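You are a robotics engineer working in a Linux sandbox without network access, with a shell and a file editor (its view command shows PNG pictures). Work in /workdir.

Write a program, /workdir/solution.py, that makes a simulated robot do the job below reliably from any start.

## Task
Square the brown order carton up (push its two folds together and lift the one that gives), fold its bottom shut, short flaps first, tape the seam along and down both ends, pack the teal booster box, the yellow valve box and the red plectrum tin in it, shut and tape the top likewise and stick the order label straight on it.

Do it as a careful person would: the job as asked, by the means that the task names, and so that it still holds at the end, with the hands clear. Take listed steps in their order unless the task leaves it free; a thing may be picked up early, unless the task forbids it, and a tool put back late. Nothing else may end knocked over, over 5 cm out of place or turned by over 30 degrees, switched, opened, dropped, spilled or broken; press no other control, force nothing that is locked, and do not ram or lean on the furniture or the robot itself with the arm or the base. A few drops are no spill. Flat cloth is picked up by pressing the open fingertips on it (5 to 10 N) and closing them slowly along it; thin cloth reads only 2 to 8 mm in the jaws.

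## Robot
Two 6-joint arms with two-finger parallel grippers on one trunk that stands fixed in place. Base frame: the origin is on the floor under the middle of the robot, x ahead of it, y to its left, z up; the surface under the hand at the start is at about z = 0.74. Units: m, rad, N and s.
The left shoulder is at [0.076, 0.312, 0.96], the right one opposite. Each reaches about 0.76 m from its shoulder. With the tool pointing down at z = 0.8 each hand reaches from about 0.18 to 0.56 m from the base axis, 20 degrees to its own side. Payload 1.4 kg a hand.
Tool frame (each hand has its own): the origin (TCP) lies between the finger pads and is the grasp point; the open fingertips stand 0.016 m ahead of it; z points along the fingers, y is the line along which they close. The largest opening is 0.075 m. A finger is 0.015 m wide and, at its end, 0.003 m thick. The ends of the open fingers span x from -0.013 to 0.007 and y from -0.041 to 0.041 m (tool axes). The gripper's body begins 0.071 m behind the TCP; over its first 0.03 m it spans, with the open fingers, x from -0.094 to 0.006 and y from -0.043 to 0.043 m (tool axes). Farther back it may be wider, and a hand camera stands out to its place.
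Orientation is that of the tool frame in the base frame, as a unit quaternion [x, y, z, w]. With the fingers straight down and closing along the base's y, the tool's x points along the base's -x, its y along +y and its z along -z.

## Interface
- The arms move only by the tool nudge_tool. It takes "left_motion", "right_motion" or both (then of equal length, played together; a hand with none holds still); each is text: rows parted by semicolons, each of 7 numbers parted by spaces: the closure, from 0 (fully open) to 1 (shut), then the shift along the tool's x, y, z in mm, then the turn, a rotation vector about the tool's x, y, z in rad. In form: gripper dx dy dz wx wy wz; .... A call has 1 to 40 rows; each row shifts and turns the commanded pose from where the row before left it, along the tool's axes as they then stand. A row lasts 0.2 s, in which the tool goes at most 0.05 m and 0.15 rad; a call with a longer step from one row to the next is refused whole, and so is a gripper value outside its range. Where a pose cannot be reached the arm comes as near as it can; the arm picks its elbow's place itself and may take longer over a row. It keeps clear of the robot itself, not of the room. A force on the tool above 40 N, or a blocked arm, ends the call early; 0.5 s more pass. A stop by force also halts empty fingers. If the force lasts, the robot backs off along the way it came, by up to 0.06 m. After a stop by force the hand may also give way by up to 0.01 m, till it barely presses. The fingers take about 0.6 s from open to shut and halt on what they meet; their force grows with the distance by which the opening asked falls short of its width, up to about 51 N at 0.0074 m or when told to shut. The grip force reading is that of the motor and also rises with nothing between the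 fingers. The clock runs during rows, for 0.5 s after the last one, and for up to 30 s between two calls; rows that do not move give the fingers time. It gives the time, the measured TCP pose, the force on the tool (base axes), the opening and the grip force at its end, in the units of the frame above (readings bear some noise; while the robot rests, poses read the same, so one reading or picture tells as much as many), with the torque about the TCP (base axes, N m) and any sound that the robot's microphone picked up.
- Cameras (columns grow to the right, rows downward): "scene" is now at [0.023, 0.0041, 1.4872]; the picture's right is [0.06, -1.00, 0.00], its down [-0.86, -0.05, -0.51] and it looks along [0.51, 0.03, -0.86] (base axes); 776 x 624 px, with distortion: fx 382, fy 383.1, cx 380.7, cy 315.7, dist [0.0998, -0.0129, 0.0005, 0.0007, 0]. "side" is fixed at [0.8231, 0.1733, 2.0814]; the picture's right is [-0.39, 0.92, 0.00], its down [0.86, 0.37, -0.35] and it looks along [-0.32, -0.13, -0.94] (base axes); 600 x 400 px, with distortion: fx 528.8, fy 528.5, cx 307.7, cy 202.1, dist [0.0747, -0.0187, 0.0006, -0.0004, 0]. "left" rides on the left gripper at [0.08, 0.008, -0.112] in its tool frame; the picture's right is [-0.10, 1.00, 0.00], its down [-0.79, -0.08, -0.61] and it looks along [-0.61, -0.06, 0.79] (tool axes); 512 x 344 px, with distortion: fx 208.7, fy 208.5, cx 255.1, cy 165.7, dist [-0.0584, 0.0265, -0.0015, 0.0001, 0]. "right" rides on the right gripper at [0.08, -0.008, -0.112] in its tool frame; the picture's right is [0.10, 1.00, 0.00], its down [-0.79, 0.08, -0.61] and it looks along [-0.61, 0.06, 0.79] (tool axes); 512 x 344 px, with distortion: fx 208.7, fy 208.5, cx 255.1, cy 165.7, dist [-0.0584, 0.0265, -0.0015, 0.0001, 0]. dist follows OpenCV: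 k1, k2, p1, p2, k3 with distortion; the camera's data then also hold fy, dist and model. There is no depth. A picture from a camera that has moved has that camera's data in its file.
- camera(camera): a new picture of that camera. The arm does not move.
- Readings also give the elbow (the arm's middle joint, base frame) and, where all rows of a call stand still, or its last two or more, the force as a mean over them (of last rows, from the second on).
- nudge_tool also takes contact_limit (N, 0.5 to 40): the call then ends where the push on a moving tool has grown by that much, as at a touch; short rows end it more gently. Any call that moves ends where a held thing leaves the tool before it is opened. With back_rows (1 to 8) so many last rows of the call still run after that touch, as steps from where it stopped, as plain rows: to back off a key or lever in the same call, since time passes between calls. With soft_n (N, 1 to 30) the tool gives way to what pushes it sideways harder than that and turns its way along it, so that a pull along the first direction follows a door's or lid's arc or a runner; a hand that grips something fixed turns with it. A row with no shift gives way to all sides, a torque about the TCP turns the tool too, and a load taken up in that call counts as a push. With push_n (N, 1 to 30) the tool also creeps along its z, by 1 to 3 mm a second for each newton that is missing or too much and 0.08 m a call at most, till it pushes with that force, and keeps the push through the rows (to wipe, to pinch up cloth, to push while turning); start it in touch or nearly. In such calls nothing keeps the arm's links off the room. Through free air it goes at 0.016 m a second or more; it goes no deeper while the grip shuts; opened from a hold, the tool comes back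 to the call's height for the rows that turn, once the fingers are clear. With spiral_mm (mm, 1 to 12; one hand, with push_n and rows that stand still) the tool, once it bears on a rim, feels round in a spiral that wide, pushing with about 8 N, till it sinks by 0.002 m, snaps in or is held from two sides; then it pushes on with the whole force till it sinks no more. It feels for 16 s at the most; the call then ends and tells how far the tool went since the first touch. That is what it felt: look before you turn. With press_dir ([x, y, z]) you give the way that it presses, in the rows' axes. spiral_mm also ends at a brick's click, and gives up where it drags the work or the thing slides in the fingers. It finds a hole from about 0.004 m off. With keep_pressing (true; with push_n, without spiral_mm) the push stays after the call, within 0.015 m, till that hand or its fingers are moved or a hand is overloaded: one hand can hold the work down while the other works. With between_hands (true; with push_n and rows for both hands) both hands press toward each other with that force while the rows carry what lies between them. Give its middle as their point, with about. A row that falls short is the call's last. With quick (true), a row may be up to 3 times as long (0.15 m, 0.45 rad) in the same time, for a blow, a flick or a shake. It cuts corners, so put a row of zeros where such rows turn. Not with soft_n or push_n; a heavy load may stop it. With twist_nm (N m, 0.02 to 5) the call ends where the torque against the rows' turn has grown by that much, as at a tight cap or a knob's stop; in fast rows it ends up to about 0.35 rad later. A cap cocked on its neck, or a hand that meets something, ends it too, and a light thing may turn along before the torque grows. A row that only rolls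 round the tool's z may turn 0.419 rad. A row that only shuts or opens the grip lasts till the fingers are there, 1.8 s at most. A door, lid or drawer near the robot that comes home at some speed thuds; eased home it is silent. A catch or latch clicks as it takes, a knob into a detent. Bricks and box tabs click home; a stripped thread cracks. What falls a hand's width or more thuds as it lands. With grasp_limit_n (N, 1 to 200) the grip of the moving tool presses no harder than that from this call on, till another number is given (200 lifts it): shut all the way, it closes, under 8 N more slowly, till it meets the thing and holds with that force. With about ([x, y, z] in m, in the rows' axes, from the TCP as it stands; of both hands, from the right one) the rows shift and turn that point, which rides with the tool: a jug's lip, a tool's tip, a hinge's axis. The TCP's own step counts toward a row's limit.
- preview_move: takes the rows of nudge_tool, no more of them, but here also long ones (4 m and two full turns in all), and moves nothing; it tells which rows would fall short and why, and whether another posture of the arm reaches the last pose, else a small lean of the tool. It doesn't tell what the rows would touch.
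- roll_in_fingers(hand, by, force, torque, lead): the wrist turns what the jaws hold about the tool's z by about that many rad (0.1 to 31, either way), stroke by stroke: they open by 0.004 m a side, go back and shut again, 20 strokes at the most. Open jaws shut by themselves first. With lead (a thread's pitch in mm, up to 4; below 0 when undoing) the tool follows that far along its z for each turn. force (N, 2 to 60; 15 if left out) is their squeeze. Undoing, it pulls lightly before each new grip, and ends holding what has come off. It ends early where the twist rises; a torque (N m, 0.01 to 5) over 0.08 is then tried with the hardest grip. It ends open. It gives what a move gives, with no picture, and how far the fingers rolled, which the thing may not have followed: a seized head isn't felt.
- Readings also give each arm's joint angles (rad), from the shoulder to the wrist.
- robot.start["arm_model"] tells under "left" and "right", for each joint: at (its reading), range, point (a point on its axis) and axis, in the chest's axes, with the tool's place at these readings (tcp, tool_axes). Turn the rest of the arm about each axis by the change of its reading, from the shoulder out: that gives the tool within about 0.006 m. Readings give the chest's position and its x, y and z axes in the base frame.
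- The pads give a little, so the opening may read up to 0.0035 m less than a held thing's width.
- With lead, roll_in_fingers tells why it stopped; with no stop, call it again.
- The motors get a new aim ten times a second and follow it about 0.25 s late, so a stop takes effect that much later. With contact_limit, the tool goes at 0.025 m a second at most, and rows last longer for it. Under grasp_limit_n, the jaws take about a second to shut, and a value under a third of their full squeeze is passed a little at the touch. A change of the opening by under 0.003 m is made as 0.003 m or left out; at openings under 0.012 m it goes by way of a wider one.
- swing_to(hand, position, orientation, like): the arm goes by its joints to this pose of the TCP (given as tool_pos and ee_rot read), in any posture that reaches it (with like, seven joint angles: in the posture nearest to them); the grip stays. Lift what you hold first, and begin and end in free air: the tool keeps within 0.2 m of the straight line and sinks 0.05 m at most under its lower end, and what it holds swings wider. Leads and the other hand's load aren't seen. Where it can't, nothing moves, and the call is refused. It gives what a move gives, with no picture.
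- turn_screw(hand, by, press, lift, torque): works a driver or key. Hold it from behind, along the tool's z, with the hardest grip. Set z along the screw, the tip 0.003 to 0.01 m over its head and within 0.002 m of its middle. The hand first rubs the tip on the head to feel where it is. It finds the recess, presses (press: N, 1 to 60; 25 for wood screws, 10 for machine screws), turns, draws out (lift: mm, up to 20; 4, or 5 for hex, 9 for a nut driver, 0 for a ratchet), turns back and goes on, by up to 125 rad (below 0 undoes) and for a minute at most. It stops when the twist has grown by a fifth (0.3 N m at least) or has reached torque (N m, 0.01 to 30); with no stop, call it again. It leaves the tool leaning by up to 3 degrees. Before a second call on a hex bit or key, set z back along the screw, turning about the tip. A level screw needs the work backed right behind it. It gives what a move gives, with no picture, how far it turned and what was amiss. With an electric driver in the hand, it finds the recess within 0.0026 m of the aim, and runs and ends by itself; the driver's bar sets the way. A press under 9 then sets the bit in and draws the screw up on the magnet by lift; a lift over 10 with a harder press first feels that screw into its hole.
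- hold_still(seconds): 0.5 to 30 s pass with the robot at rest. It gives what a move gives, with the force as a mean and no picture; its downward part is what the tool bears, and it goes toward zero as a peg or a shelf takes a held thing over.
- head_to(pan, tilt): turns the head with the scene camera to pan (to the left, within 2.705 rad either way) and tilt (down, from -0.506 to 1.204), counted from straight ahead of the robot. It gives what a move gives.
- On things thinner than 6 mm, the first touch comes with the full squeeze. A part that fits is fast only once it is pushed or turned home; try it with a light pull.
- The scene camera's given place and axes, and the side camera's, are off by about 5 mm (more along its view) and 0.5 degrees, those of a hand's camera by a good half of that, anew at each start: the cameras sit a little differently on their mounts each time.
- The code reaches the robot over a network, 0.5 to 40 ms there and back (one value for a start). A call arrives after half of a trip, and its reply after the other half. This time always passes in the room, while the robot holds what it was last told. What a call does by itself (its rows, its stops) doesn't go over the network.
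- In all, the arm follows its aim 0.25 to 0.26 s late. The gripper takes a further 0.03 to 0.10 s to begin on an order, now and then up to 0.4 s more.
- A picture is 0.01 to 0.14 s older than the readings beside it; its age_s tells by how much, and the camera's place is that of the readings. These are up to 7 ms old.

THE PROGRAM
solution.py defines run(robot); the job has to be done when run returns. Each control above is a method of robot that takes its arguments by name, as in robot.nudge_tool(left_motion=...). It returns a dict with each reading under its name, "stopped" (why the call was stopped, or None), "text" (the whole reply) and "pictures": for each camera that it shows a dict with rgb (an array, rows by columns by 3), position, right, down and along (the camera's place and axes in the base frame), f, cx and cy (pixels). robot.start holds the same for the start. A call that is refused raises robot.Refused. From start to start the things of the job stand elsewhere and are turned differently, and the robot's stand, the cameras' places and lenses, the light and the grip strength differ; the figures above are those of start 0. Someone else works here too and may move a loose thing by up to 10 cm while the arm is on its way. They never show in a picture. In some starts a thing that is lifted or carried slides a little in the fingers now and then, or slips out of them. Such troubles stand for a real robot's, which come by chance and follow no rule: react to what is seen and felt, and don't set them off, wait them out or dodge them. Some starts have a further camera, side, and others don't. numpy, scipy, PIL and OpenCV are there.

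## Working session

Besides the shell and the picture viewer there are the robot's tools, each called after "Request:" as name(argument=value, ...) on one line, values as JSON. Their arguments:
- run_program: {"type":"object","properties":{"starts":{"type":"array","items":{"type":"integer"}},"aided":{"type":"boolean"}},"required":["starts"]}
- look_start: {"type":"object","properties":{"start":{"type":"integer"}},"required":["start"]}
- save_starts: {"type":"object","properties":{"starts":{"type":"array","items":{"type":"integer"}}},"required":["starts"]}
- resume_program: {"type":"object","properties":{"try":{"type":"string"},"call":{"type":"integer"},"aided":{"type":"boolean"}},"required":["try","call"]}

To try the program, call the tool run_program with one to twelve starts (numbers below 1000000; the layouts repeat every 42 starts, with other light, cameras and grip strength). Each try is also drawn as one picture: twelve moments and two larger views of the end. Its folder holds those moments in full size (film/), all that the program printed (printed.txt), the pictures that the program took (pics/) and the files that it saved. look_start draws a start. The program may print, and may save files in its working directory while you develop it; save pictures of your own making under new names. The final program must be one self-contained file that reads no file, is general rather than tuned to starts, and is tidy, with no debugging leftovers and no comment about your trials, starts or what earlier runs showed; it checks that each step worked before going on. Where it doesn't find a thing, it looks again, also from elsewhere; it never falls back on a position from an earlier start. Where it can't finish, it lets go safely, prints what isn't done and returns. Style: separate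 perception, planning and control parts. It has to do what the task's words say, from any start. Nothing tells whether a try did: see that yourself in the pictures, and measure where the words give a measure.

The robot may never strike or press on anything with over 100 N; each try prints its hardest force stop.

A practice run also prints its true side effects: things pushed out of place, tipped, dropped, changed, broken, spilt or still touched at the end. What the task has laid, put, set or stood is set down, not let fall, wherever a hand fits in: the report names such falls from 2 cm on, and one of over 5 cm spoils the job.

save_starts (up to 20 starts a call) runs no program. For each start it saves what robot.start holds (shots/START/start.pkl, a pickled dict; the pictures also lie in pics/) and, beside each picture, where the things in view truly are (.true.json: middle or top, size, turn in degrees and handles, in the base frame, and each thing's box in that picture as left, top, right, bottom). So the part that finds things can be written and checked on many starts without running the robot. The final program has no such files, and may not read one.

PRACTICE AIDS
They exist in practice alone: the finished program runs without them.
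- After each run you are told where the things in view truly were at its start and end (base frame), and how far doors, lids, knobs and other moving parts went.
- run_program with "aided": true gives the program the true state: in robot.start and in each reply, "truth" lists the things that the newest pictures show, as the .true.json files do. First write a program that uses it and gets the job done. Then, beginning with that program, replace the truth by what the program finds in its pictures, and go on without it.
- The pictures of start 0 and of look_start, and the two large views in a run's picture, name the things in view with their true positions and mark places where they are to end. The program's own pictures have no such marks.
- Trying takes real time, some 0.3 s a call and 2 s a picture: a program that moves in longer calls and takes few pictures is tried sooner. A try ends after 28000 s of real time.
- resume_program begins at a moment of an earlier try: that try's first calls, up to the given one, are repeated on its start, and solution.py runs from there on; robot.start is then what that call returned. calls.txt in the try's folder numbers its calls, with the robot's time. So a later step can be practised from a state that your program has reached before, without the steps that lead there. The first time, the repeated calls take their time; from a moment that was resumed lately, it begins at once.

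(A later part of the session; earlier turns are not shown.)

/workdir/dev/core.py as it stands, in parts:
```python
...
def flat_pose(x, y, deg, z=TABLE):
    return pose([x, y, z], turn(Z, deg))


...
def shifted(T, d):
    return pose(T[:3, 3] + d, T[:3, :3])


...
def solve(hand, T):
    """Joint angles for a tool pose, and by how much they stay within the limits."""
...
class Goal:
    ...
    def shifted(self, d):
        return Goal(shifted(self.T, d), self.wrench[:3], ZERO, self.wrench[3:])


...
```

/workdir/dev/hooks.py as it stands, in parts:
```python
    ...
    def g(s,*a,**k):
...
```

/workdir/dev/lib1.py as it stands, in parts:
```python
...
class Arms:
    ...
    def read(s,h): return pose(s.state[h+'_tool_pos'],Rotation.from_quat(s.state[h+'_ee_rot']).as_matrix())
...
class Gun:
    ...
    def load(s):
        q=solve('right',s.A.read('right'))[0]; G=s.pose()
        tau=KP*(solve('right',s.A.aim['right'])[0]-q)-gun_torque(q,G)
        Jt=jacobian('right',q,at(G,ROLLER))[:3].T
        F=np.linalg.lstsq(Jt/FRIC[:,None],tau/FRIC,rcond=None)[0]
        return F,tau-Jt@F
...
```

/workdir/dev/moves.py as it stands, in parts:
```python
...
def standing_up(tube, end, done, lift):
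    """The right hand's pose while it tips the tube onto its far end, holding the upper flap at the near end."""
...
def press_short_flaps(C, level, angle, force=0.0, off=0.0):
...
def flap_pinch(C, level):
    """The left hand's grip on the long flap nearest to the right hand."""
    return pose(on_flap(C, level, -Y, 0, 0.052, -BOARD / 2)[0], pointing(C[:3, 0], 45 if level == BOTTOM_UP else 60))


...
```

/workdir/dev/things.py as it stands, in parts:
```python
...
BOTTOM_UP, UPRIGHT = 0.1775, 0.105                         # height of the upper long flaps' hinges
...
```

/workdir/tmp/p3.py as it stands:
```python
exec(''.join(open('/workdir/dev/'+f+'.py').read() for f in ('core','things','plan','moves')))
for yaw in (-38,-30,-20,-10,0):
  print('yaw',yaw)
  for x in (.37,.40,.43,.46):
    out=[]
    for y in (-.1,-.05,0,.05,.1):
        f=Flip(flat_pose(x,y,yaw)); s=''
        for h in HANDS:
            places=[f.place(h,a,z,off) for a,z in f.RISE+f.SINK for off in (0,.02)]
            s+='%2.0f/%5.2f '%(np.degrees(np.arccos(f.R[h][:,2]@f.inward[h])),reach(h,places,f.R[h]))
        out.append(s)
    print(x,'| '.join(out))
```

```bash
cd /workdir && python3 tmp/p3.py; cat runs/066_start21/printed.txt | cut -c1-220 | sed -n '/7:turn_over/,$p'
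```

```text
yaw -38
0.37 26/ 0.23 28/ 0.11 | 26/ 0.23 28/ 0.07 | 31/ 0.23 28/ 0.12 | 36/ 0.20 26/ 0.20 | 38/-0.03 22/ 0.22 
0.4 28/ 0.23 26/ 0.20 | 31/ 0.23 28/ 0.19 | 33/ 0.23 23/ 0.19 | 38/ 0.13 21/ 0.20 | 38/-0.14 20/ 0.21 
0.43 32/ 0.21 19/ 0.23 | 33/ 0.23 21/ 0.26 | 35/ 0.16 20/ 0.20 | 38/-0.03 20/ 0.22 | 38/-0.35 18/ 0.22 
0.46 31/ 0.13 15/ 0.20 | 31/ 0.07 17/ 0.22 | 33/-0.16 18/ 0.21 | 38/-0.28 18/ 0.22 | 38/-0.46 15/ 0.20 
yaw -30
0.37 19/ 0.23 19/ 0.19 | 21/ 0.23 26/ 0.20 | 23/ 0.20 26/ 0.20 | 30/ 0.23 22/ 0.20 | 36/ 0.23 20/ 0.20 
0.4 21/ 0.23 15/ 0.20 | 23/ 0.23 19/ 0.24 | 26/ 0.23 19/ 0.21 | 31/ 0.23 19/ 0.20 | 38/ 0.22 18/ 0.22 
0.43 24/ 0.20 12/ 0.23 | 26/ 0.23 15/ 0.21 | 28/ 0.23 17/ 0.26 | 32/ 0.22 17/ 0.22 | 38/ 0.13 16/ 0.21 
0.46 27/ 0.22 11/ 0.22 | 27/ 0.18 13/ 0.24 | 31/ 0.23 15/ 0.22 | 33/ 0.23 15/ 0.22 | 38/ 0.01 15/ 0.21 
yaw -20
0.37 13/ 0.19 12/ 0.19 | 15/ 0.23 13/ 0.22 | 17/ 0.23 16/ 0.21 | 21/ 0.20 17/ 0.26 | 28/ 0.23 17/ 0.24 
0.4 15/ 0.20 12/ 0.22 | 16/ 0.23 12/ 0.22 | 19/ 0.23 13/ 0.23 | 23/ 0.23 15/ 0.22 | 28/ 0.23 15/ 0.20 
0.43 15/ 0.19  9/ 0.19 | 17/ 0.22  9/ 0.22 | 19/ 0.23 12/ 0.27 | 23/ 0.23 12/ 0.20 | 28/ 0.19 12/ 0.20 
0.46 17/ 0.21  9/ 0.20 | 21/ 0.24  9/ 0.26 | 23/ 0.23  9/ 0.22 | 26/ 0.23 11/ 0.22 | 31/ 0.23 11/ 0.22 
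yaw -10
0.37  9/ 0.22 15/ 0.23 | 13/ 0.21 11/ 0.19 | 15/ 0.23  9/ 0.20 | 16/ 0.23 12/ 0.27 | 21/ 0.23 12/ 0.23 
0.4  9/ 0.20 15/ 0.23 | 13/ 0.20 11/ 0.21 | 15/ 0.23  9/ 0.24 | 16/ 0.20  9/ 0.23 | 21/ 0.23 11/ 0.26 
0.43 11/ 0.23 15/ 0.23 | 13/ 0.20 11/ 0.21 | 15/ 0.23  9/ 0.23 | 17/ 0.23  9/ 0.27 | 21/ 0.23  9/ 0.24 
0.46 11/ 0.21 15/ 0.21 | 13/ 0.20 11/ 0.22 | 16/ 0.23  9/ 0.23 | 17/ 0.23  9/ 0.33 | 21/ 0.20  9/ 0.34 
yaw 0
0.37  9/ 0.30 15/ 0.19 |  9/ 0.21 15/ 0.23 | 11/ 0.19 11/ 0.19 | 15/ 0.23  9/ 0.21 | 15/ 0.19  9/ 0.30 
0.4  9/ 0.30 16/ 0.23 |  9/ 0.20 15/ 0.23 | 12/ 0.20 12/ 0.20 | 15/ 0.23  9/ 0.20 | 16/ 0.23  9/ 0.30 
0.43  9/ 0.28 16/ 0.23 |  9/ 0.24 15/ 0.23 | 12/ 0.20 12/ 0.20 | 15/ 0.23  9/ 0.24 | 16/ 0.23  9/ 0.28 
0.46  9/ 0.27 16/ 0.23 |  9/ 0.23 15/ 0.23 | 12/ 0.20 12/ 0.20 | 15/ 0.23  9/ 0.23 | 16/ 0.23  9/ 0.27 
7:turn_over 317.5 real 356
  ! reach left -0.4 [-0.011  1.287  0.244  1.936  0.444 -0.938] t 317.5
  ! swing_to left 323.4 (np.float64(0.07984008894206941), np.float64(13.285197682164773))
   walls 327.1 [0.355, 0.008, 0.866] -35.0 90 bb=90 fb=90 lb=97 lw=92 rb=97 miss [ 8  0 -6] [ 4 -1 12] F [-4 -3  0] [ 5  8 -4]
   play 0.0013 0.0082
   rise 328.1 [0.357, 0.01, 0.866] -34.0 88 bb=90 fb=90 lb=97 lw=92 rb=97 miss [ 8  0 -2] [ 6  0 12] F [-4 -3  0] [ 5  8 -3]
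   rise 330.3 [0.324, 0.038, 0.911] -33.0 95 bb=90 fb=90 lb=97 lw=92 rb=97 miss [  3   0 -10] [3 1 7] F [-3 -3  1] [ 3  4 -1]
   rise 332.2 [0.301, 0.049, 0.922] -31.0 94 bb=90 fb=90 lb=97 lw=92 rb=97 miss [  1  -1 -11] [ 1 -1  3] F [-3 -2  1] [ 4  6 -1]
   rise 333.8 [0.332, 0.027, 0.865] 139.0 92 bb=90 fb=90 ft=4 lb=95 rb=95 miss [  2   2 -11] [ 1  3 11] F [-2 -4  1] [ 3  3 -1]
   sink 337.3 [0.327, 0.031, 0.863] 139.0 93 bb=90 fb=90 ft=4 lb=95 rb=95 miss [ 2  1 -4] [1 2 7] F [-2 -5  0] [3 4 0]
   sink 338.7 [0.35, 0.018, 0.827] 146.0 87 bb=90 fb=90 ft=5 lb=94 rb=95 miss [  1   0 -10] [ 3 -1  3] F [-2 -3  1] [ 4  6 -1]
   sink 340.5 [0.323, 0.036, 0.802] 145.0 89 bb=90 fb=90 ft=5 lb=94 rb=94 miss [  1  -1 -13] [2 0 4] F [-3 -2  1] [3 5 0]
   sink 342.0 [0.314, 0.039, 0.793] 145.0 90 bb=90 fb=90 ft=6 lb=94 rb=94 miss [ 4 -5 -3] [ 6 -5 13] F [-2 -1  0] [11 19 -6]
  ! reach left -0.26 [-0.148  0.907  1.006  1.796  0.503 -1.21 ] t 343.2
  ! reach left -0.23 [-0.175  0.845  1.053  1.766  0.557 -1.149] t 344.6
   look 349.4 [0.315, 0.039, 0.792] 146.0 90 
8:pack 349.4 real 404
   width 0.0024
   look 366.3 [0.322, 0.018, 0.792] 156.0 90 
   width 0.0024
   look 382.8 [0.321, 0.014, 0.792] 156.0 90 
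   width 0.0024
   look 399.5 [0.32, 0.013, 0.792] 156.0 90 
   look 399.5 [0.32, 0.013, 0.792] 156.0 90 
   teal booster box width 0.0 tilt 0
   down 419.1 miss [ 6 -7  7] [ 4  0 13] F [ 0  1 -4] [ 1 -2 -7]
      order label [297. -56.  75.] -85 0 [0.814, 0.816]
   look 426.9 [0.32, 0.013, 0.792] 156.0 90 
   look 426.9 [0.32, 0.013, 0.792] 156.0 90 
   yellow valve box width 0.0406 tilt 0
   down 449.4 miss [ 3 -7  8] [ 4  0 14] F [ 0  0 -4] [ 1 -2 -8]
      yellow valve box [-37. -55.  27.] 15 91 [0.744, 0.791]
      order label [297. -56.  75.] -85 0 [0.814, 0.816]
   look 457.3 [0.318, 0.005, 0.792] 159.0 90 
   look 457.3 [0.318, 0.005, 0.792] 159.0 90 
   red plectrum tin width 0.0518 tilt 25
   down 478.3 miss [ 1 -8  8] [ 4  0 14] F [ 2 -1 -5] [ 1 -2 -8]
      yellow valve box [-24. -60.  27.] 18 91 [0.744, 0.791]
      red plectrum tin [ 74. -33.  18.] 4 0 [0.747, 0.769]
      order label [300. -63.  75.] -88 0 [0.814, 0.816]
   look 486.2 [0.324, -0.016, 0.792] 167.0 90 bt=6
9:fold_short_flaps 486.2 real 556
   width 0.0024
   look 508.5 [0.294, 0.059, 0.792] 97.0 90 
   width 0.0024
   look 527.9 [0.299, 0.053, 0.792] 96.0 90 
   width 0.0024
   look 546.8 [0.298, 0.052, 0.792] 96.0 90 
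   deep 560.7 miss [-7  5  9] [  4 -25   2] F [  2   0 -16] [  1   2 -10]
   look 580.0 [0.302, -0.013, 0.792] 98.0 90 
  EXPECT a short flap did not stay folded
10:fold_long_flaps 580.0 real 654
   width 0.0024
   look 598.3 [0.345, -0.017, 0.792] 144.0 90 bt=6
   walls 607.9 miss [10  0  8] [12 -2 23] F [-2 -5 -4] [ 5 12 -2]
   play 0.0002 0.011
   8 612.2 L [ 2 61 22] [  2 -17   7] [ 3  1 -3] R [ 10 -43  85] [10 17 31] [-1 -3  2]
   18 613.3 L [ 1 60 22] [  1 -18   7] [ 3  1 -3] R [  8 -53  73] [ 8 14 19] [-1 -6  3]
   30 614.5 L [ 1 59 22] [  1 -19   7] [ 3  1 -3] R [  7 -43  66] [ 7 14 15] [-1 -4  2]
   42 615.6 L [ 1 60 25] [  1 -19  10] [ 4  2 -4] R [  8 -36  58] [ 8 12 14] [ 0  7 -4]
   55 617.0 L [ 2 60 25] [  2 -18  10] [ 4  2 -4] R [  8 -30  45] [ 8 10 12] [ 0  9 -9]
   70 618.3 L [ 3 62 23] [  3 -16   8] [ 3  3 -3] R [  6 -32  22] [6 2 2] [  0   6 -10]
   82 619.5 L [ 4 64 22] [  4 -14   7] [ 3  4 -3] R [  7 -34   8] [ 7 -4 -1] [  0   5 -11]
   90 620.4 L [ 4 65 22] [  4 -14   7] [ 3  5 -3] R [  7 -32   7] [ 7 -4  6] [  0   7 -17]
   look 639.9 [0.337, -0.027, 0.792] 145.0 90 bt=8
   walls 649.2 miss [13 -1  9] [12 -2 20] F [-1 -6 -4] [ 5 11 -2]
   play -0.0008 0.0117
   8 653.1 L [ 6 69 64] [ 6 -3  9] [ 3 -3 -3] R [ 15 -52   1] [15 14 18] [-1  6  1]
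   18 654.1 L [ 8 72 59] [ 8 -4  4] [-1 -4 -3] R [ 18 -49   1] [18 18 18] [-1  5  2]
   30 655.3 L [ 9 68 56] [9 0 5] [ 1 -5 -4] R [ 18 -49   1] [18 18 18] [-1  4  2]
   42 656.5 L [ 2 55 40] [ 2 -3 -3] [ 2 -4 -5] R [ 18 -49   2] [18 18 19] [-1  4  1]
   55 657.7 L [ 1 47 30] [ 1 -4 -3] [ 1 -4 -6] R [ 18 -49   2] [18 18 19] [-1  3  1]
   70 659.0 L [ 2 39 15] [ 2 -6 -5] [ 1 -2 -7] R [ 17 -49   2] [17 18 19] [-1  1  1]
   82 660.2 L [ 3 38  3] [ 3 -6 -6] [ 1 -1 -8] R [ 17 -49   2] [17 18 19] [-1  0  1]
   90 661.1 L [ 2 38 -6] [ 2 -5 -8] [  0   0 -10] R [ 17 -49   2] [17 18 19] [-1  0  1]
   look 680.3 [0.355, -0.01, 0.792] 151.0 90 bt=57
  EXPECT a long flap did not stay folded
11:tape 680.3 real 759
   width 0.0218
   ready 704.7 roller [-163.   -8.  -29.] lam 3 F [-0.3 -5.5 -5.2] L [ 2. -0. -9.] ['rip', 'snap']
   wall 708.2 roller [-87.  -8.  -5.] lam -5 F [ 3.  -3.  -2.2] L [-1. -0. -7.] []
   rim 710.5 roller [-120.  -14.   38.] lam 2 F [-0.4 -2.9 -3.1] L [-0. -0. -7.] []
   top 714.3 roller [-53.  41. -14.] lam 10 F [ 2.7 -4.7 -5.7] L [-2. -0. -6.] []
  EXPECT the tape did not take
FAILED 11:tape the tape did not take
```

View /workdir/start0/pics/000_scene.png

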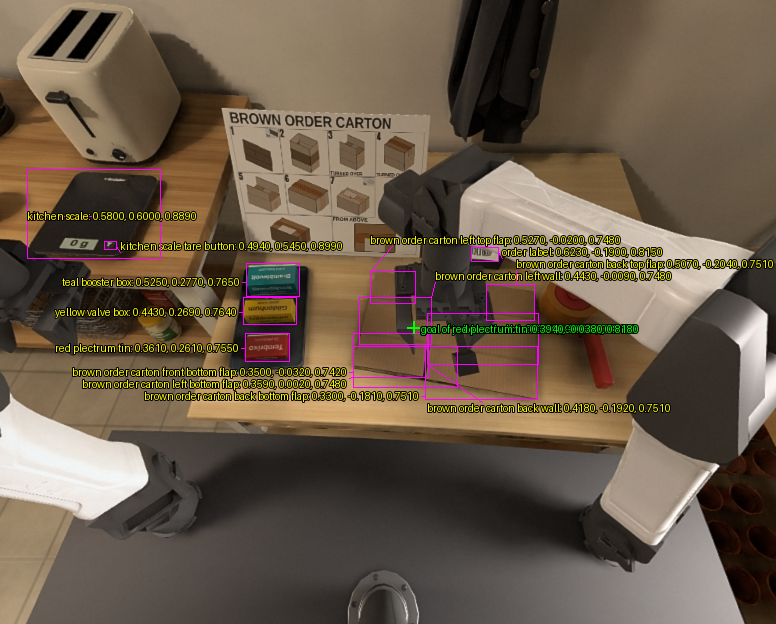

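```bash
cd /workdir && python3 tmp/p1.py | cut -d'|' -f1,2
```

```text
0 missing 'red tape gun'
1 missing 'red tape gun'
2 edge 0.21 W [0.435 0.04 ] -30 gaps 0.041 0.023 | B [0.429 0.063] -86 -> [0.41 0.07] -95 g 0.024 0.015 
3 edge 0.23 W [0.4   0.025] -37 gaps 0.027 0.023 | B [0.385 0.058] -97 -> [0.4  0.05] -95 g 0.009 0.013 
4 missing 'red tape gun'
5 missing 'red tape gun'
6 edge 0.22 W [ 0.43 -0.02] -30 gaps 0.057 0.028 | B [0.42  0.006] -96 -> [0.42  0.006] -96 g 0.032 0.033 
7 missing 'red tape gun'
8 edge 0.26 W [ 0.43 -0.01] -30 gaps 0.061 0.024 | B [0.465 0.09 ] -90 -> [0.465 0.09 ] -90 g 0.022 0.020 
9 missing 'order tray'
10 missing 'order tray'
11 missing 'red tape gun'
12 missing 'red tape gun'
13 missing 'red tape gun'
14 missing 'red tape gun'
15 edge 0.27 W [ 0.43 -0.02] -30 gaps 0.061 0.037 | B [0.479 0.016] -90 -> [0.41 0.03] -90 g 0.010 0.031 
16 missing 'red tape gun'
17 missing 'red tape gun'
18 edge 0.26 W [ 0.43 -0.05] -30 gaps 0.024 0.057 | B [ 0.433 -0.026] -90 -> [ 0.433 -0.026] -90 g 0.009 0.014 
19 missing 'red tape gun'
20 missing 'red tape gun'
21 edge 0.21 W [0.395 0.05 ] -40 gaps 0.047 0.015 | B [0.385 0.046] -110 -> [0.4  0.07] -95 g 0.021 0.022 
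22 missing 'red tape gun'
23 edge 0.28 W [ 0.43 -0.02] -30 gaps 0.069 0.043 | B [ 0.476 -0.048] -90 -> [0.43 0.02] -90 g 0.021 0.048 
24 missing 'red tape gun'
25 missing 'red tape gun'
26 edge 0.22 W [0.43  0.005] -30 gaps 0.043 0.025 | B [0.383 0.041] -97 -> [0.41 0.03] -95 g 0.021 0.025 
27 missing 'red tape gun'
28 missing 'red tape gun'
29 missing 'red tape gun'
30 missing 'red tape gun'
31 missing 'red tape gun'
32 edge 0.26 W [ 0.43 -0.02] -30 gaps 0.067 0.031 | B [0.484 0.049] -93 -> [0.43 0.07] -90 g 0.047 0.028 
33 edge 0.26 W [ 0.43 -0.02] -30 gaps 0.069 0.098 | B [ 0.425 -0.006] -67 -> [0.43 0.04] -90 g 0.020 0.052 
34 missing 'red tape gun'
35 missing 'red tape gun'
36 missing 'red tape gun'
37 edge 0.27 W [0.425 0.005] -30 gaps 0.059 0.024 | B [0.494 0.037] -106 -> [0.43 0.06] -90 g 0.029 0.038 
38 missing 'red tape gun'
39 missing 'red tape gun'
40 missing 'red tape gun'
41 missing 'red tape gun'
```

```bash
cd /workdir && python3 - <<'E'
import json,glob
for s in (0,3,8,21,33):
    T={}
    for f in glob.glob('shots/%d/pics/*.true.json'%s):
        T.update({t['name']:t for t in list(json.load(open(f)).values())[-1]})
    for k,t in T.items():
        if s==0 or k.endswith(('tin','box')): print(s,{a:b for a,b in t.items() if a!='box'})
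E
grep -n "tin" dev/e36.py | head; grep -h "tin" runs/059*/printed.txt | head
```

```text
0 {'name': 'brown order carton', 'centre': [0.438, -0.044, 0.742], 'size': [0.22, 0.101, 0.004], 'yaw': -98.0, 'tilt': 0, 'foot_top_z': [0.74, 0.743]}
0 {'name': 'teal booster box', 'centre': [0.525, 0.277, 0.765], 'size': [0.105, 0.055, 0.042], 'yaw': 96.0, 'tilt': 0, 'foot_top_z': [0.744, 0.786]}
0 {'name': 'brown order carton inside', 'top': [0.394, -0.038, 0.818], 'size': [0.208, 0.138], 'yaw': -98.0}
0 {'name': 'yellow valve box', 'centre': [0.443, 0.269, 0.764], 'size': [0.1, 0.04, 0.04], 'yaw': 96.0, 'tilt': 0, 'foot_top_z': [0.744, 0.784]}
0 {'name': 'red plectrum tin', 'centre': [0.361, 0.261, 0.755], 'size': [0.085, 0.052, 0.022], 'yaw': 96.0, 'tilt': 0, 'foot_top_z': [0.744, 0.766]}
0 {'name': 'order label', 'centre': [0.623, -0.19, 0.815], 'size': [0.076, 0.114, 0.0], 'yaw': -95.0, 'tilt': 0, 'foot_top_z': [0.814, 0.816]}
0 {'name': 'brown order carton front bottom flap', 'centre': [0.35, -0.032, 0.742], 'handles': [[0.326, 0.007, 0.742]], 'moves': 'turns', 'axis': [0.13, 0.99, 0.0], 'pivot': [0.388, -0.037, 0.742], 'now': 0.0, 'shut_open': [90.0, 0.0]}
0 {'name': 'brown order carton left bottom flap', 'centre': [0.359, 0.002, 0.748], 'handles': [[0.326, -0.018, 0.749]], 'moves': 'turns', 'axis': [-0.13, -0.99, 0.03], 'pivot': [0.397, -0.003, 0.748], 'now': 0.0, 'shut_open': [90.0, 0.0]}
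0 {'name': 'brown order carton back bottom flap', 'centre': [0.33, -0.181, 0.751], 'handles': [[0.296, -0.212, 0.751]], 'moves': 'turns', 'axis': [-0.13, -0.99, 0.0], 'pivot': [0.368, -0.186, 0.751], 'now': 0.0, 'shut_open': [90.0, 0.0]}
0 {'name': 'kitchen scale tare button', 'centre': [0.494, 0.545, 0.899], 'handles': [[0.494, 0.545, 0.901]], 'moves': 'slides', 'axis': [0.0, 0.0, -1.0], 'now': -0.0, 'shut_open': [0.0, 0.002]}
0 {'name': 'brown order carton left wall', 'centre': [0.443, -0.009, 0.748], 'moves': 'turns', 'axis': [-0.99, 0.13, 0.0], 'pivot': [0.433, -0.083, 0.749], 'now': 2.0, 'shut_open': [90.0, 0.0]}
0 {'name': 'brown order carton back wall', 'centre': [0.418, -0.192, 0.751], 'moves': 'turns', 'axis': [-0.99, 0.13, 0.0], 'pivot': [0.404, -0.301, 0.749], 'now': 178.0, 'shut_open': [90.0, 0.0]}
0 {'name': 'brown order carton left top flap', 'centre': [0.527, -0.02, 0.748], 'handles': [[0.557, -0.024, 0.748]], 'moves': 'turns', 'axis': [0.13, 0.99, -0.03], 'pivot': [0.489, -0.015, 0.748], 'now': 0.0, 'shut_open': [90.0, 0.0]}
0 {'name': 'brown order carton front top flap', 'centre': [0.526, -0.056, 0.742], 'handles': [[0.556, -0.06, 0.742]], 'moves': 'turns', 'axis': [-0.13, -0.99, 0.0], 'pivot': [0.489, -0.051, 0.742], 'now': 0.0, 'shut_open': [90.0, 0.0]}
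0 {'name': 'brown order carton back top flap', 'centre': [0.507, -0.204, 0.751], 'handles': [[0.536, -0.208, 0.751]], 'moves': 'turns', 'axis': [0.13, 0.99, 0.0], 'pivot': [0.469, -0.199, 0.751], 'now': 0.0, 'shut_open': [90.0, 0.0]}
0 {'name': 'kitchen scale', 'centre': [0.58, 0.6, 0.889], 'size': [0.17, 0.22, 0.018], 'yaw': -90.0, 'tilt': 0, 'foot_top_z': [0.88, 0.898]}
3 {'name': 'teal booster box', 'centre': [0.318, 0.26, 0.765], 'size': [0.105, 0.055, 0.042], 'yaw': -21.0, 'tilt': 0, 'foot_top_z': [0.744, 0.786]}
3 {'name': 'yellow valve box', 'centre': [0.348, 0.337, 0.764], 'size': [0.1, 0.04, 0.04], 'yaw': -21.0, 'tilt': 0, 'foot_top_z': [0.744, 0.784]}
3 {'name': 'red plectrum tin', 'centre': [0.378, 0.413, 0.755], 'size': [0.085, 0.052, 0.022], 'yaw': -21.0, 'tilt': 0, 'foot_top_z': [0.744, 0.766]}
8 {'name': 'teal booster box', 'centre': [0.403, 0.35, 0.765], 'size': [0.105, 0.055, 0.042], 'yaw': -90.0, 'tilt': 0, 'foot_top_z': [0.744, 0.786]}
8 {'name': 'yellow valve box', 'centre': [0.486, 0.35, 0.764], 'size': [0.1, 0.04, 0.04], 'yaw': -90.0, 'tilt': 0, 'foot_top_z': [0.744, 0.784]}
8 {'name': 'red plectrum tin', 'centre': [0.568, 0.35, 0.755], 'size': [0.085, 0.052, 0.022], 'yaw': -90.0, 'tilt': 0, 'foot_top_z': [0.744, 0.766]}
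21 {'name': 'teal booster box', 'centre': [0.486, 0.321, 0.765], 'size': [0.105, 0.055, 0.042], 'yaw': 95.0, 'tilt': 0, 'foot_top_z': [0.744, 0.786]}
21 {'name': 'yellow valve box', 'centre': [0.403, 0.314, 0.764], 'size': [0.1, 0.04, 0.04], 'yaw': 95.0, 'tilt': 0, 'foot_top_z': [0.744, 0.784]}
21 {'name': 'red plectrum tin', 'centre': [0.321, 0.307, 0.755], 'size': [0.085, 0.052, 0.022], 'yaw': 95.0, 'tilt': 0, 'foot_top_z': [0.744, 0.766]}
33 {'name': 'teal booster box', 'centre': [0.346, 0.263, 0.765], 'size': [0.105, 0.055, 0.042], 'yaw': -91.0, 'tilt': 0, 'foot_top_z': [0.744, 0.786]}
33 {'name': 'yellow valve box', 'centre': [0.429, 0.262, 0.764], 'size': [0.1, 0.04, 0.04], 'yaw': -91.0, 'tilt': 0, 'foot_top_z': [0.744, 0.784]}
33 {'name': 'red plectrum tin', 'centre': [0.511, 0.261, 0.755], 'size': [0.085, 0.052, 0.022], 'yaw': -91.0, 'tilt': 0, 'foot_top_z': [0.744, 0.766]}
8:    for name,end,row,tilt0 in (('red plectrum tin',1,-1,25),('teal booster box',-1,1,0),('yellow valve box',-1,-1,0)):
40:            if k.endswith(('box','tin')) and abs(T[k]['centre'][1])<.2: d=np.array(T[k]['centre'])-C; print('   ',k,round(d@t,3),round(d@n,3),d[2],T[k]['yaw']-bearing(t),T[k]['tilt'])
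red plectrum tin [ 0.411 -0.014  0.   ] -18.999999999999996
    red plectrum tin 0.043 -0.033 0.758 180.0 0
    red plectrum tin 0.043 -0.033 0.758 180.0 0
    red plectrum tin 0.042 -0.034 0.759 179.0 6
```

```bash
cd /workdir && ls runs/066_start21 runs/066_start21/film | head -40; ls runs/066_start21/pics | grep -c png; ls runs/066_start33/pics | grep -c png; python3 - <<'E'
import pickle,glob,numpy as np
for d in ('066_start21','066_start33','066_start3','069_start33'):
    L=pickle.load(open('runs/%s/log.pkl'%d,'rb'))
    last={}
    for l in L:
        if 'truth' in l:
            for k,t in l['truth'].items():
                if k.endswith(('box','tin','gun','tray','label')):
                    c=np.array(t['centre'])
                    if k in last and np.linalg.norm(c-last[k])>.004: print(d,l['t'],l['tag'],k,last[k],c)
                    last[k]=c
E
```

```text
runs/066_start21:
calls.txt
film
film.png
log.pkl
pics
printed.txt
solution.py

runs/066_start21/film:
00_0s.png
01_26s.png
02_98s.png
03_148s.png
04_305s.png
05_337s.png
06_383s.png
07_427s.png
08_486s.png
09_580s.png
10_675s.png
11_714s.png
47
29
066_start21 235.1 6:tape red tape gun [ 0.446 -0.3    0.769] [ 0.467 -0.325  0.769]
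066_start21 317.5 6:tape red tape gun [ 0.467 -0.325  0.769] [ 0.473 -0.33   0.769]
066_start21 426.9 8:pack teal booster box [0.486 0.321 0.765] [0.494 0.318 0.765]
066_start21 457.3 8:pack teal booster box [0.494 0.318 0.765] [0.501 0.317 0.765]
066_start21 457.3 8:pack yellow valve box [0.403 0.314 0.764] [0.298 0.047 0.767]
066_start21 486.2 8:pack teal booster box [0.501 0.317 0.765] [0.508 0.32  0.765]
066_start21 486.2 8:pack yellow valve box [0.298 0.047 0.767] [0.301 0.029 0.767]
066_start21 486.2 8:pack red plectrum tin [0.321 0.307 0.755] [0.403 0.019 0.758]
066_start21 486.2 8:pack order tray [0.404 0.314 0.746] [0.412 0.317 0.746]
066_start21 508.5 9:fold_short_flaps yellow valve box [0.301 0.029 0.767] [0.327 0.096 0.767]
066_start21 508.5 9:fold_short_flaps red plectrum tin [0.403 0.019 0.758] [0.355 0.006 0.758]
066_start21 527.9 9:fold_short_flaps yellow valve box [0.327 0.096 0.767] [0.333 0.089 0.767]
066_start21 527.9 9:fold_short_flaps red plectrum tin [0.355 0.006 0.758] [ 0.357 -0.004  0.758]
066_start21 580.0 9:fold_short_flaps yellow valve box [0.332 0.088 0.767] [0.335 0.025 0.767]
066_start21 580.0 9:fold_short_flaps red plectrum tin [ 0.355 -0.006  0.758] [ 0.361 -0.065  0.758]
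066_start21 598.3 10:fold_long_flaps yellow valve box [0.335 0.025 0.767] [0.34  0.032 0.767]
066_start21 598.3 10:fold_long_flaps red plectrum tin [ 0.361 -0.065  0.758] [ 0.423 -0.014  0.758]
066_start21 639.9 10:fold_long_flaps yellow valve box [0.34  0.032 0.767] [0.332 0.022 0.767]
066_start21 639.9 10:fold_long_flaps red plectrum tin [ 0.423 -0.014  0.758] [ 0.415 -0.022  0.758]
066_start21 680.3 10:fold_long_flaps yellow valve box [0.332 0.022 0.767] [0.345 0.038 0.767]
066_start21 680.3 10:fold_long_flaps red plectrum tin [ 0.415 -0.022  0.758] [0.432 0.003 0.758]
066_start33 255.0 6:tape red tape gun [ 0.496 -0.372  0.769] [ 0.515 -0.399  0.769]
066_start33 333.4 6:tape red tape gun [ 0.515 -0.399  0.769] [ 0.525 -0.409  0.769]
066_start33 367.5 7:turn_over yellow valve box [0.429 0.262 0.764] [0.417 0.271 0.764]
066_start3 52.0 2:square_up teal booster box [0.318 0.26  0.765] [0.331 0.374 0.765]
066_start3 52.0 2:square_up yellow valve box [0.348 0.337 0.764] [0.358 0.419 0.764]
066_start3 52.0 2:square_up red plectrum tin [0.378 0.413 0.755] [0.372 0.464 0.755]
066_start3 52.0 2:square_up order tray [0.348 0.336 0.746] [0.346 0.374 0.746]
```

```bash
cd /workdir && grep -h '^  ! [0-9]' runs/06[3-9]*/printed.txt | cut -c1-250 | head -30; cat runs/066_start33/printed.txt | cut -c1-200 | sed -n '1,/6:tape/p'
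```

```text
  ! 33.0 stopped in row 8 (right hand): the held thing left the tool; the commanded pose is now the measured one
  ! 47.3 stopped in row 7 (right hand): the held thing left the tool; the commanded pose is now the measured one
  ! 26.6 stopped in row 7 (right hand): the arm was blocked; the commanded pose is now the measured one
  ! 28.3 stopped in row 2 (right hand): the arm was blocked; the commanded pose is now the measured one
  ! 32.0 stopped in row 16 (right hand): the arm was blocked; the commanded pose is now the measured one
  ! 44.0 stopped in row 8 (right hand): the arm was blocked; the commanded pose is now the measured one
  ! 48.0 stopped in row 18 (right hand): the arm was blocked; the commanded pose is now the measured one
  ! 50.2 stopped in row 6 (right hand): the arm was blocked; the commanded pose is now the measured one
  ! 52.7 stopped in row 9 (right hand): the arm was blocked; the commanded pose is now the measured one
  ! 71.2 stopped in row 5 (right hand): the arm was blocked (hand on something outside); the commanded pose is now the measured one
  ! 71.7 stopped in row 1 (right hand): the held thing left the tool; the commanded pose is now the measured one
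  ! 126.6 stopped in row 3 (right hand): the held thing left the tool; the commanded pose is now the measured one
0:survey 0.0 real 0
   look 4.6 [0.425, -0.006, 0.742] -67.0 0 
   look 4.6 [0.425, -0.006, 0.742] -67.0 0 
   look 4.6 [0.425, -0.006, 0.742] -67.0 0 
1:straighten_blank 4.6 real 7
   look 4.6 [0.425, -0.006, 0.742] -67.0 0 
   look 21.0 [0.434, 0.036, 0.742] -91.0 0 
2:square_up 21.0 real 26
   rise -0.0028
   2 30.9 miss [-2 -3 -1] [-1  9  1] F [-1 -9 -4] [0 8 1]
   12 32.2 miss [-1 -5 -1] [-1 11  0] F [ -1 -15  -4] [ 0 13  2]
   14 33.5 miss [-2 -7  0] [ 0 13  3] F [ -1 -20  -3] [ 0 19  1]
   25 34.8 miss [-2 -7  0] [ 0 16 10] F [ -1 -18  -3] [ 1 18 -2]
   35 36.1 miss [-1 -5 -1] [ 1 16 11] F [ -1 -13  -4] [ 0 12 -3]
   50 37.9 miss [-1 -4 -1] [ 1 20 12] F [ -1 -10  -4] [ 0  8 -4]
   65 39.4 miss [-1 -3 -1] [ 0 24 10] F [-1 -8 -4] [ 0  4 -3]
   80 41.1 miss [-1 -3 -1] [-1 20  5] F [ 0 -6 -4] [ 0  2 -3]
   straddle 42.5 miss [-1 -1 -2] [-1 19 25] F [ 0 -3 -4] [ 1  2 -7]
   left off 48.2 miss [4 0 1] [ 1 21 22] F [-1  0  0] [ 1  0 -9]
   over 50.9 miss [-1 -1  2] [ 5 10 17] F [ 0  0 -1] [  0   2 -11]
   look 67.7 [0.436, -0.015, 0.742] -93.0 0 lw=92
3:stand_up 67.7 real 78
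   width 0.0026
  ! reach right -0.047 [ 0.236  0.981  0.373  1.583  0.562 -1.125] t 83.9
  ! reach right -0.025 [ 0.184  0.908  0.46   1.561  0.618 -1.062] t 85.6
   look 90.0 [0.335, -0.022, 0.866] -90.0 90 lw=88
4:fold_short_flaps 90.0 real 98
   deep 103.2 miss [-3  4 -2] [-1 -5 -1] F [ 0  4 -4] [ 0 -4 -4]
   look 122.0 [0.335, -0.019, 0.866] -90.0 90 lb=98 lw=88 rb=97
5:fold_long_flaps 122.0 real 126
   width 0.0025
   look 143.0 [0.401, -0.086, 0.866] -33.0 90 lw=87
   width 0.0025
   look 160.3 [0.399, -0.079, 0.866] -32.0 90 lb=98 lw=87
   walls 168.4 miss [-1 -1 -6] [1 1 8] F [-4 -2  0] [ 4  6 -2]
   play 0.0077 0.0074
   8 172.3 L [ 1 69 15] [ 1 -2  0] [ 0 -5  0] R [ -2 -61  61] [-2  2  6] [ 0  5 -2]
   18 173.3 L [ 1 68 16] [ 1 -2  1] [ 1 -6  0] R [ -3 -55  59] [-3  1  5] [ 1  8 -3]
   30 174.4 L [ 1 68 16] [ 1 -2  1] [ 1 -6  0] R [ -2 -43  55] [-2  1  4] [ 1  7 -5]
   42 175.5 L [ 0 68 15] [ 0 -3  0] [ 1 -5  0] R [ -3 -32  46] [-3  3  3] [ 1  6 -6]
   55 176.8 L [ 0 65 15] [ 0 -5  0] [ 2 -4  0] R [ -4 -23  32] [-4  4 -1] [ 0  2 -5]
   70 178.1 L [ 0 65 15] [ 0 -5  0] [ 1 -2  0] R [ -4 -18  16] [-4  7 -4] [ 0  0 -5]
   82 179.2 L [ 0 65 14] [ 0 -6 -1] [ 1 -1  0] R [ -4 -18   2] [-4  5 -8] [ 0 -1 -5]
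   90 180.2 L [ 0 66 14] [ 0 -5 -1] [1 0 1] R [ -5 -18  -1] [-5  5 -3] [  1   0 -10]
   look 197.8 [0.395, -0.084, 0.866] -34.0 90 fb=53 lw=88
   walls 205.9 miss [-1 -2 -9] [0 0 7] F [-3 -2  1] [ 5  6 -3]
   play 0.0083 0.0061
   8 209.9 L [-2 59 52] [-2 -3 -3] [ 0 -5 -1] R [  0 -70 -14] [0 3 3] [ 0  5 -1]
   18 210.8 L [-1 51 62] [-1 -4  8] [-1 -5 -2] R [  0 -69 -15] [0 3 2] [0 3 0]
   30 211.9 L [ 0 42 54] [ 0 -2  3] [-1 -6 -5] R [  0 -69 -15] [0 3 2] [0 3 0]
   42 213.1 L [ 0 31 43] [ 0 -4  0] [-1 -5 -5] R [  0 -69 -15] [0 3 2] [0 2 0]
   55 214.2 L [-3 25 23] [ -3  -3 -10] [ 0 -4 -5] R [ -1 -68 -15] [-1  4  2] [0 1 0]
   70 215.5 L [-3 21 10] [ -3  -1 -10] [-1 -3 -5] R [  0 -68 -14] [0 4 3] [0 0 1]
   82 216.7 L [-2 21  3] [-2  0 -6] [ 0 -2 -8] R [  0 -68 -15] [0 4 2] [ 0 -2  0]
   90 217.7 L [-3 22  0] [-3  1 -1] [  0  -2 -11] R [  0 -68 -15] [0 4 2] [ 0 -3  0]
   look 235.6 [0.4, -0.082, 0.866] -34.0 90 fb=53 lw=87
  EXPECT a long flap did not stay folded
6:tape 235.6 real 243
```

```bash
cd /workdir && cat > tmp/p4.py <<'E'
exec(''.join(open('/workdir/dev/'+f+'.py').read() for f in ('core','things','plan','moves')))
np.set_printoptions(precision=2,suppress=True,linewidth=200)
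tube=flat_pose(.43,-.02,-90)
for yaw in (-100,-90,-80):
  print('yaw',yaw)
  for x in (.37,.39,.41,.43,.45,.47):
    out=[]
    for y in (-.12,-.08,-.04,0,.04,.08):
        end=flat_pose(x,y,yaw)
        m=min(solve('right',standing_up(tube,end,d,.015))[1] for d in np.linspace(0,1,6))
        T=standing_up(tube,end,1,-.004); m1=solve('right',T)[1]; m2=solve('right',shifted(T,.06*Z-.05*Y))[1]
        ms=min(solve(h,g.T)[1] for a in (0,50,140) for lv in (BOTTOM_UP,UPRIGHT) for h,g in press_short_flaps(end,lv,a).items())
        mp=min(solve('left',flap_pinch(end,lv))[1] for lv in (BOTTOM_UP,UPRIGHT))
        out.append('%5.2f %5.2f %5.2f s%5.2f p%5.2f'%(m,m1,m2,ms,mp))
    print(x,'| '.join(out))
print(solve('right',standing_up(tube,flat_pose(.42,-.02,-90),1,-.004)), standing_up(tube,flat_pose(.42,-.02,-90),1,-.004))
E
python3 tmp/p4.py
```

```text
yaw -100
0.37  0.23  0.54  0.20 s 0.35 p 0.70|  0.23  0.57  0.39 s 0.44 p 0.85|  0.23  0.62  0.55 s 0.38 p 0.87|  0.23  0.67  0.61 s 0.30 p 0.81|  0.23  0.72  0.58 s 0.21 p 0.72|  0.23  0.62  0.52 s 0.16 p 0.61
0.39  0.23  0.54  0.16 s 0.26 p 0.61|  0.23  0.57  0.34 s 0.38 p 0.81|  0.23  0.61  0.47 s 0.33 p 0.83|  0.23  0.66  0.47 s 0.26 p 0.77|  0.23  0.60  0.45 s 0.18 p 0.69|  0.23  0.49  0.39 s 0.17 p 0.58
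0.41  0.23  0.54  0.09 s 0.16 p 0.51|  0.23  0.57  0.28 s 0.29 p 0.73|  0.23  0.57  0.33 s 0.27 p 0.78|  0.23  0.53  0.34 s 0.21 p 0.73|  0.23  0.46  0.31 s 0.18 p 0.65|  0.23  0.35  0.26 s 0.18 p 0.55
0.43  0.23  0.39  0.00 s 0.16 p 0.41|  0.23  0.42  0.15 s 0.16 p 0.62|  0.23  0.42  0.19 s 0.21 p 0.74|  0.23  0.38  0.20 s 0.15 p 0.69|  0.23  0.31  0.17 s 0.19 p 0.61|  0.16  0.22  0.12 s 0.18 p 0.52
0.45  0.18  0.24 -0.22 s 0.16 p 0.31|  0.21  0.27  0.01 s 0.16 p 0.51|  0.21  0.27  0.05 s 0.20 p 0.68|  0.17  0.24  0.06 s 0.19 p 0.64|  0.11  0.17  0.03 s 0.16 p 0.57|  0.02  0.08 -0.02 s 0.15 p 0.48
0.47  0.03  0.09 -0.20 s 0.15 p 0.20|  0.06  0.12 -0.16 s 0.17 p 0.40|  0.06  0.12 -0.16 s 0.17 p 0.57|  0.03  0.09 -0.16 s 0.16 p 0.59| -0.04  0.03 -0.16 s 0.15 p 0.52| -0.16 -0.16 -0.16 s 0.16 p 0.44
yaw -90
0.37  0.23  0.35 -0.12 s 0.19 p 0.70|  0.23  0.51  0.06 s 0.30 p 0.92|  0.23  0.55  0.23 s 0.41 p 0.95|  0.23  0.52  0.32 s 0.51 p 0.96|  0.23  0.45  0.30 s 0.41 p 0.91|  0.23  0.34  0.24 s 0.30 p 0.82
0.39  0.21  0.28 -0.21 s 0.17 p 0.61|  0.23  0.41 -0.02 s 0.28 p 0.84|  0.23  0.41  0.14 s 0.38 p 0.92|  0.23  0.37  0.18 s 0.48 p 0.93|  0.23  0.30  0.16 s 0.38 p 0.88|  0.14  0.20  0.10 s 0.28 p 0.79
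0.41  0.12  0.20 -0.45 s 0.15 p 0.52|  0.20  0.26 -0.17 s 0.26 p 0.74|  0.19  0.26  0.01 s 0.36 p 0.88|  0.16  0.22  0.04 s 0.44 p 0.89|  0.10  0.16  0.02 s 0.36 p 0.86|  0.01  0.07 -0.05 s 0.26 p 0.77
0.43 -0.03  0.08 -0.43 s 0.17 p 0.42|  0.05  0.11 -0.30 s 0.23 p 0.64|  0.04  0.11 -0.17 s 0.32 p 0.84|  0.01  0.08 -0.16 s 0.40 p 0.86| -0.16  0.01 -0.16 s 0.32 p 0.82| -0.16 -0.16 -0.17 s 0.23 p 0.74
0.45 -0.19 -0.16 -0.42 s 0.17 p 0.33| -0.16 -0.16 -0.29 s 0.19 p 0.54| -0.16 -0.16 -0.25 s 0.28 p 0.73| -0.16 -0.16 -0.25 s 0.36 p 0.82| -0.19 -0.16 -0.27 s 0.28 p 0.79| -0.27 -0.22 -0.31 s 0.19 p 0.71
0.47 -0.27 -0.22 -0.47 s 0.15 p 0.22| -0.25 -0.19 -0.42 s 0.17 p 0.43| -0.25 -0.20 -0.40 s 0.23 p 0.62| -0.28 -0.22 -0.39 s 0.30 p 0.77| -0.34 -0.28 -0.41 s 0.23 p 0.75| -0.42 -0.36 -0.46 s 0.17 p 0.68
yaw -80
0.37 -0.07  0.02 -0.49 s 0.17 p 0.66|  0.08  0.16 -0.32 s 0.16 p 0.90|  0.18  0.25 -0.18 s 0.21 p 1.00|  0.14  0.21 -0.05 s 0.30 p 1.02|  0.07  0.14  0.00 s 0.38 p 0.97| -0.02  0.04 -0.16 s 0.44 p 0.90
0.39 -0.20 -0.10 -0.63 s 0.15 p 0.58| -0.06  0.04 -0.51 s 0.17 p 0.82|  0.04  0.10 -0.38 s 0.18 p 0.98| -0.00  0.06 -0.24 s 0.26 p 1.00| -0.16 -0.01 -0.16 s 0.33 p 1.00| -0.16 -0.16 -0.20 s 0.38 p 0.96
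0.41 -0.40 -0.37 -0.61 s 0.17 p 0.49| -0.27 -0.20 -0.50 s 0.18 p 0.72| -0.16 -0.16 -0.37 s 0.18 p 0.94| -0.16 -0.16 -0.25 s 0.21 p 0.97| -0.21 -0.16 -0.28 s 0.27 p 0.97| -0.30 -0.25 -0.34 s 0.29 p 0.95
0.43 -0.39 -0.36 -0.60 s 0.17 p 0.40| -0.27 -0.24 -0.49 s 0.18 p 0.63| -0.26 -0.20 -0.39 s 0.19 p 0.84| -0.30 -0.24 -0.40 s 0.15 p 0.94| -0.36 -0.30 -0.43 s 0.21 p 0.94| -0.44 -0.39 -0.48 s 0.16 p 0.93
0.45 -0.40 -0.36 -0.59 s 0.17 p 0.31| -0.40 -0.34 -0.54 s 0.15 p 0.53| -0.41 -0.36 -0.53 s 0.16 p 0.73| -0.45 -0.39 -0.54 s 0.19 p 0.90| -0.51 -0.45 -0.57 s 0.20 p 0.91| -0.59 -0.53 -0.62 s 0.16 p 0.90
0.47 -0.55 -0.50 -0.71 s 0.16 p 0.21| -0.55 -0.49 -0.69 s 0.16 p 0.42| -0.56 -0.51 -0.68 s 0.15 p 0.62| -0.60 -0.54 -0.69 s 0.16 p 0.81| -0.65 -0.60 -0.72 s 0.17 p 0.87| -0.73 -0.68 -0.77 s 0.17 p 0.87
(array([ 0.33,  0.85,  0.88,  1.06,  0.59, -0.95]), np.float64(0.16989234910299847)) [[-0.15 -0.98 -0.09  0.51]
 [-0.53 -0.    0.85 -0.02]
 [-0.84  0.17 -0.52  0.96]
 [ 0.    0.    0.    1.  ]]
```

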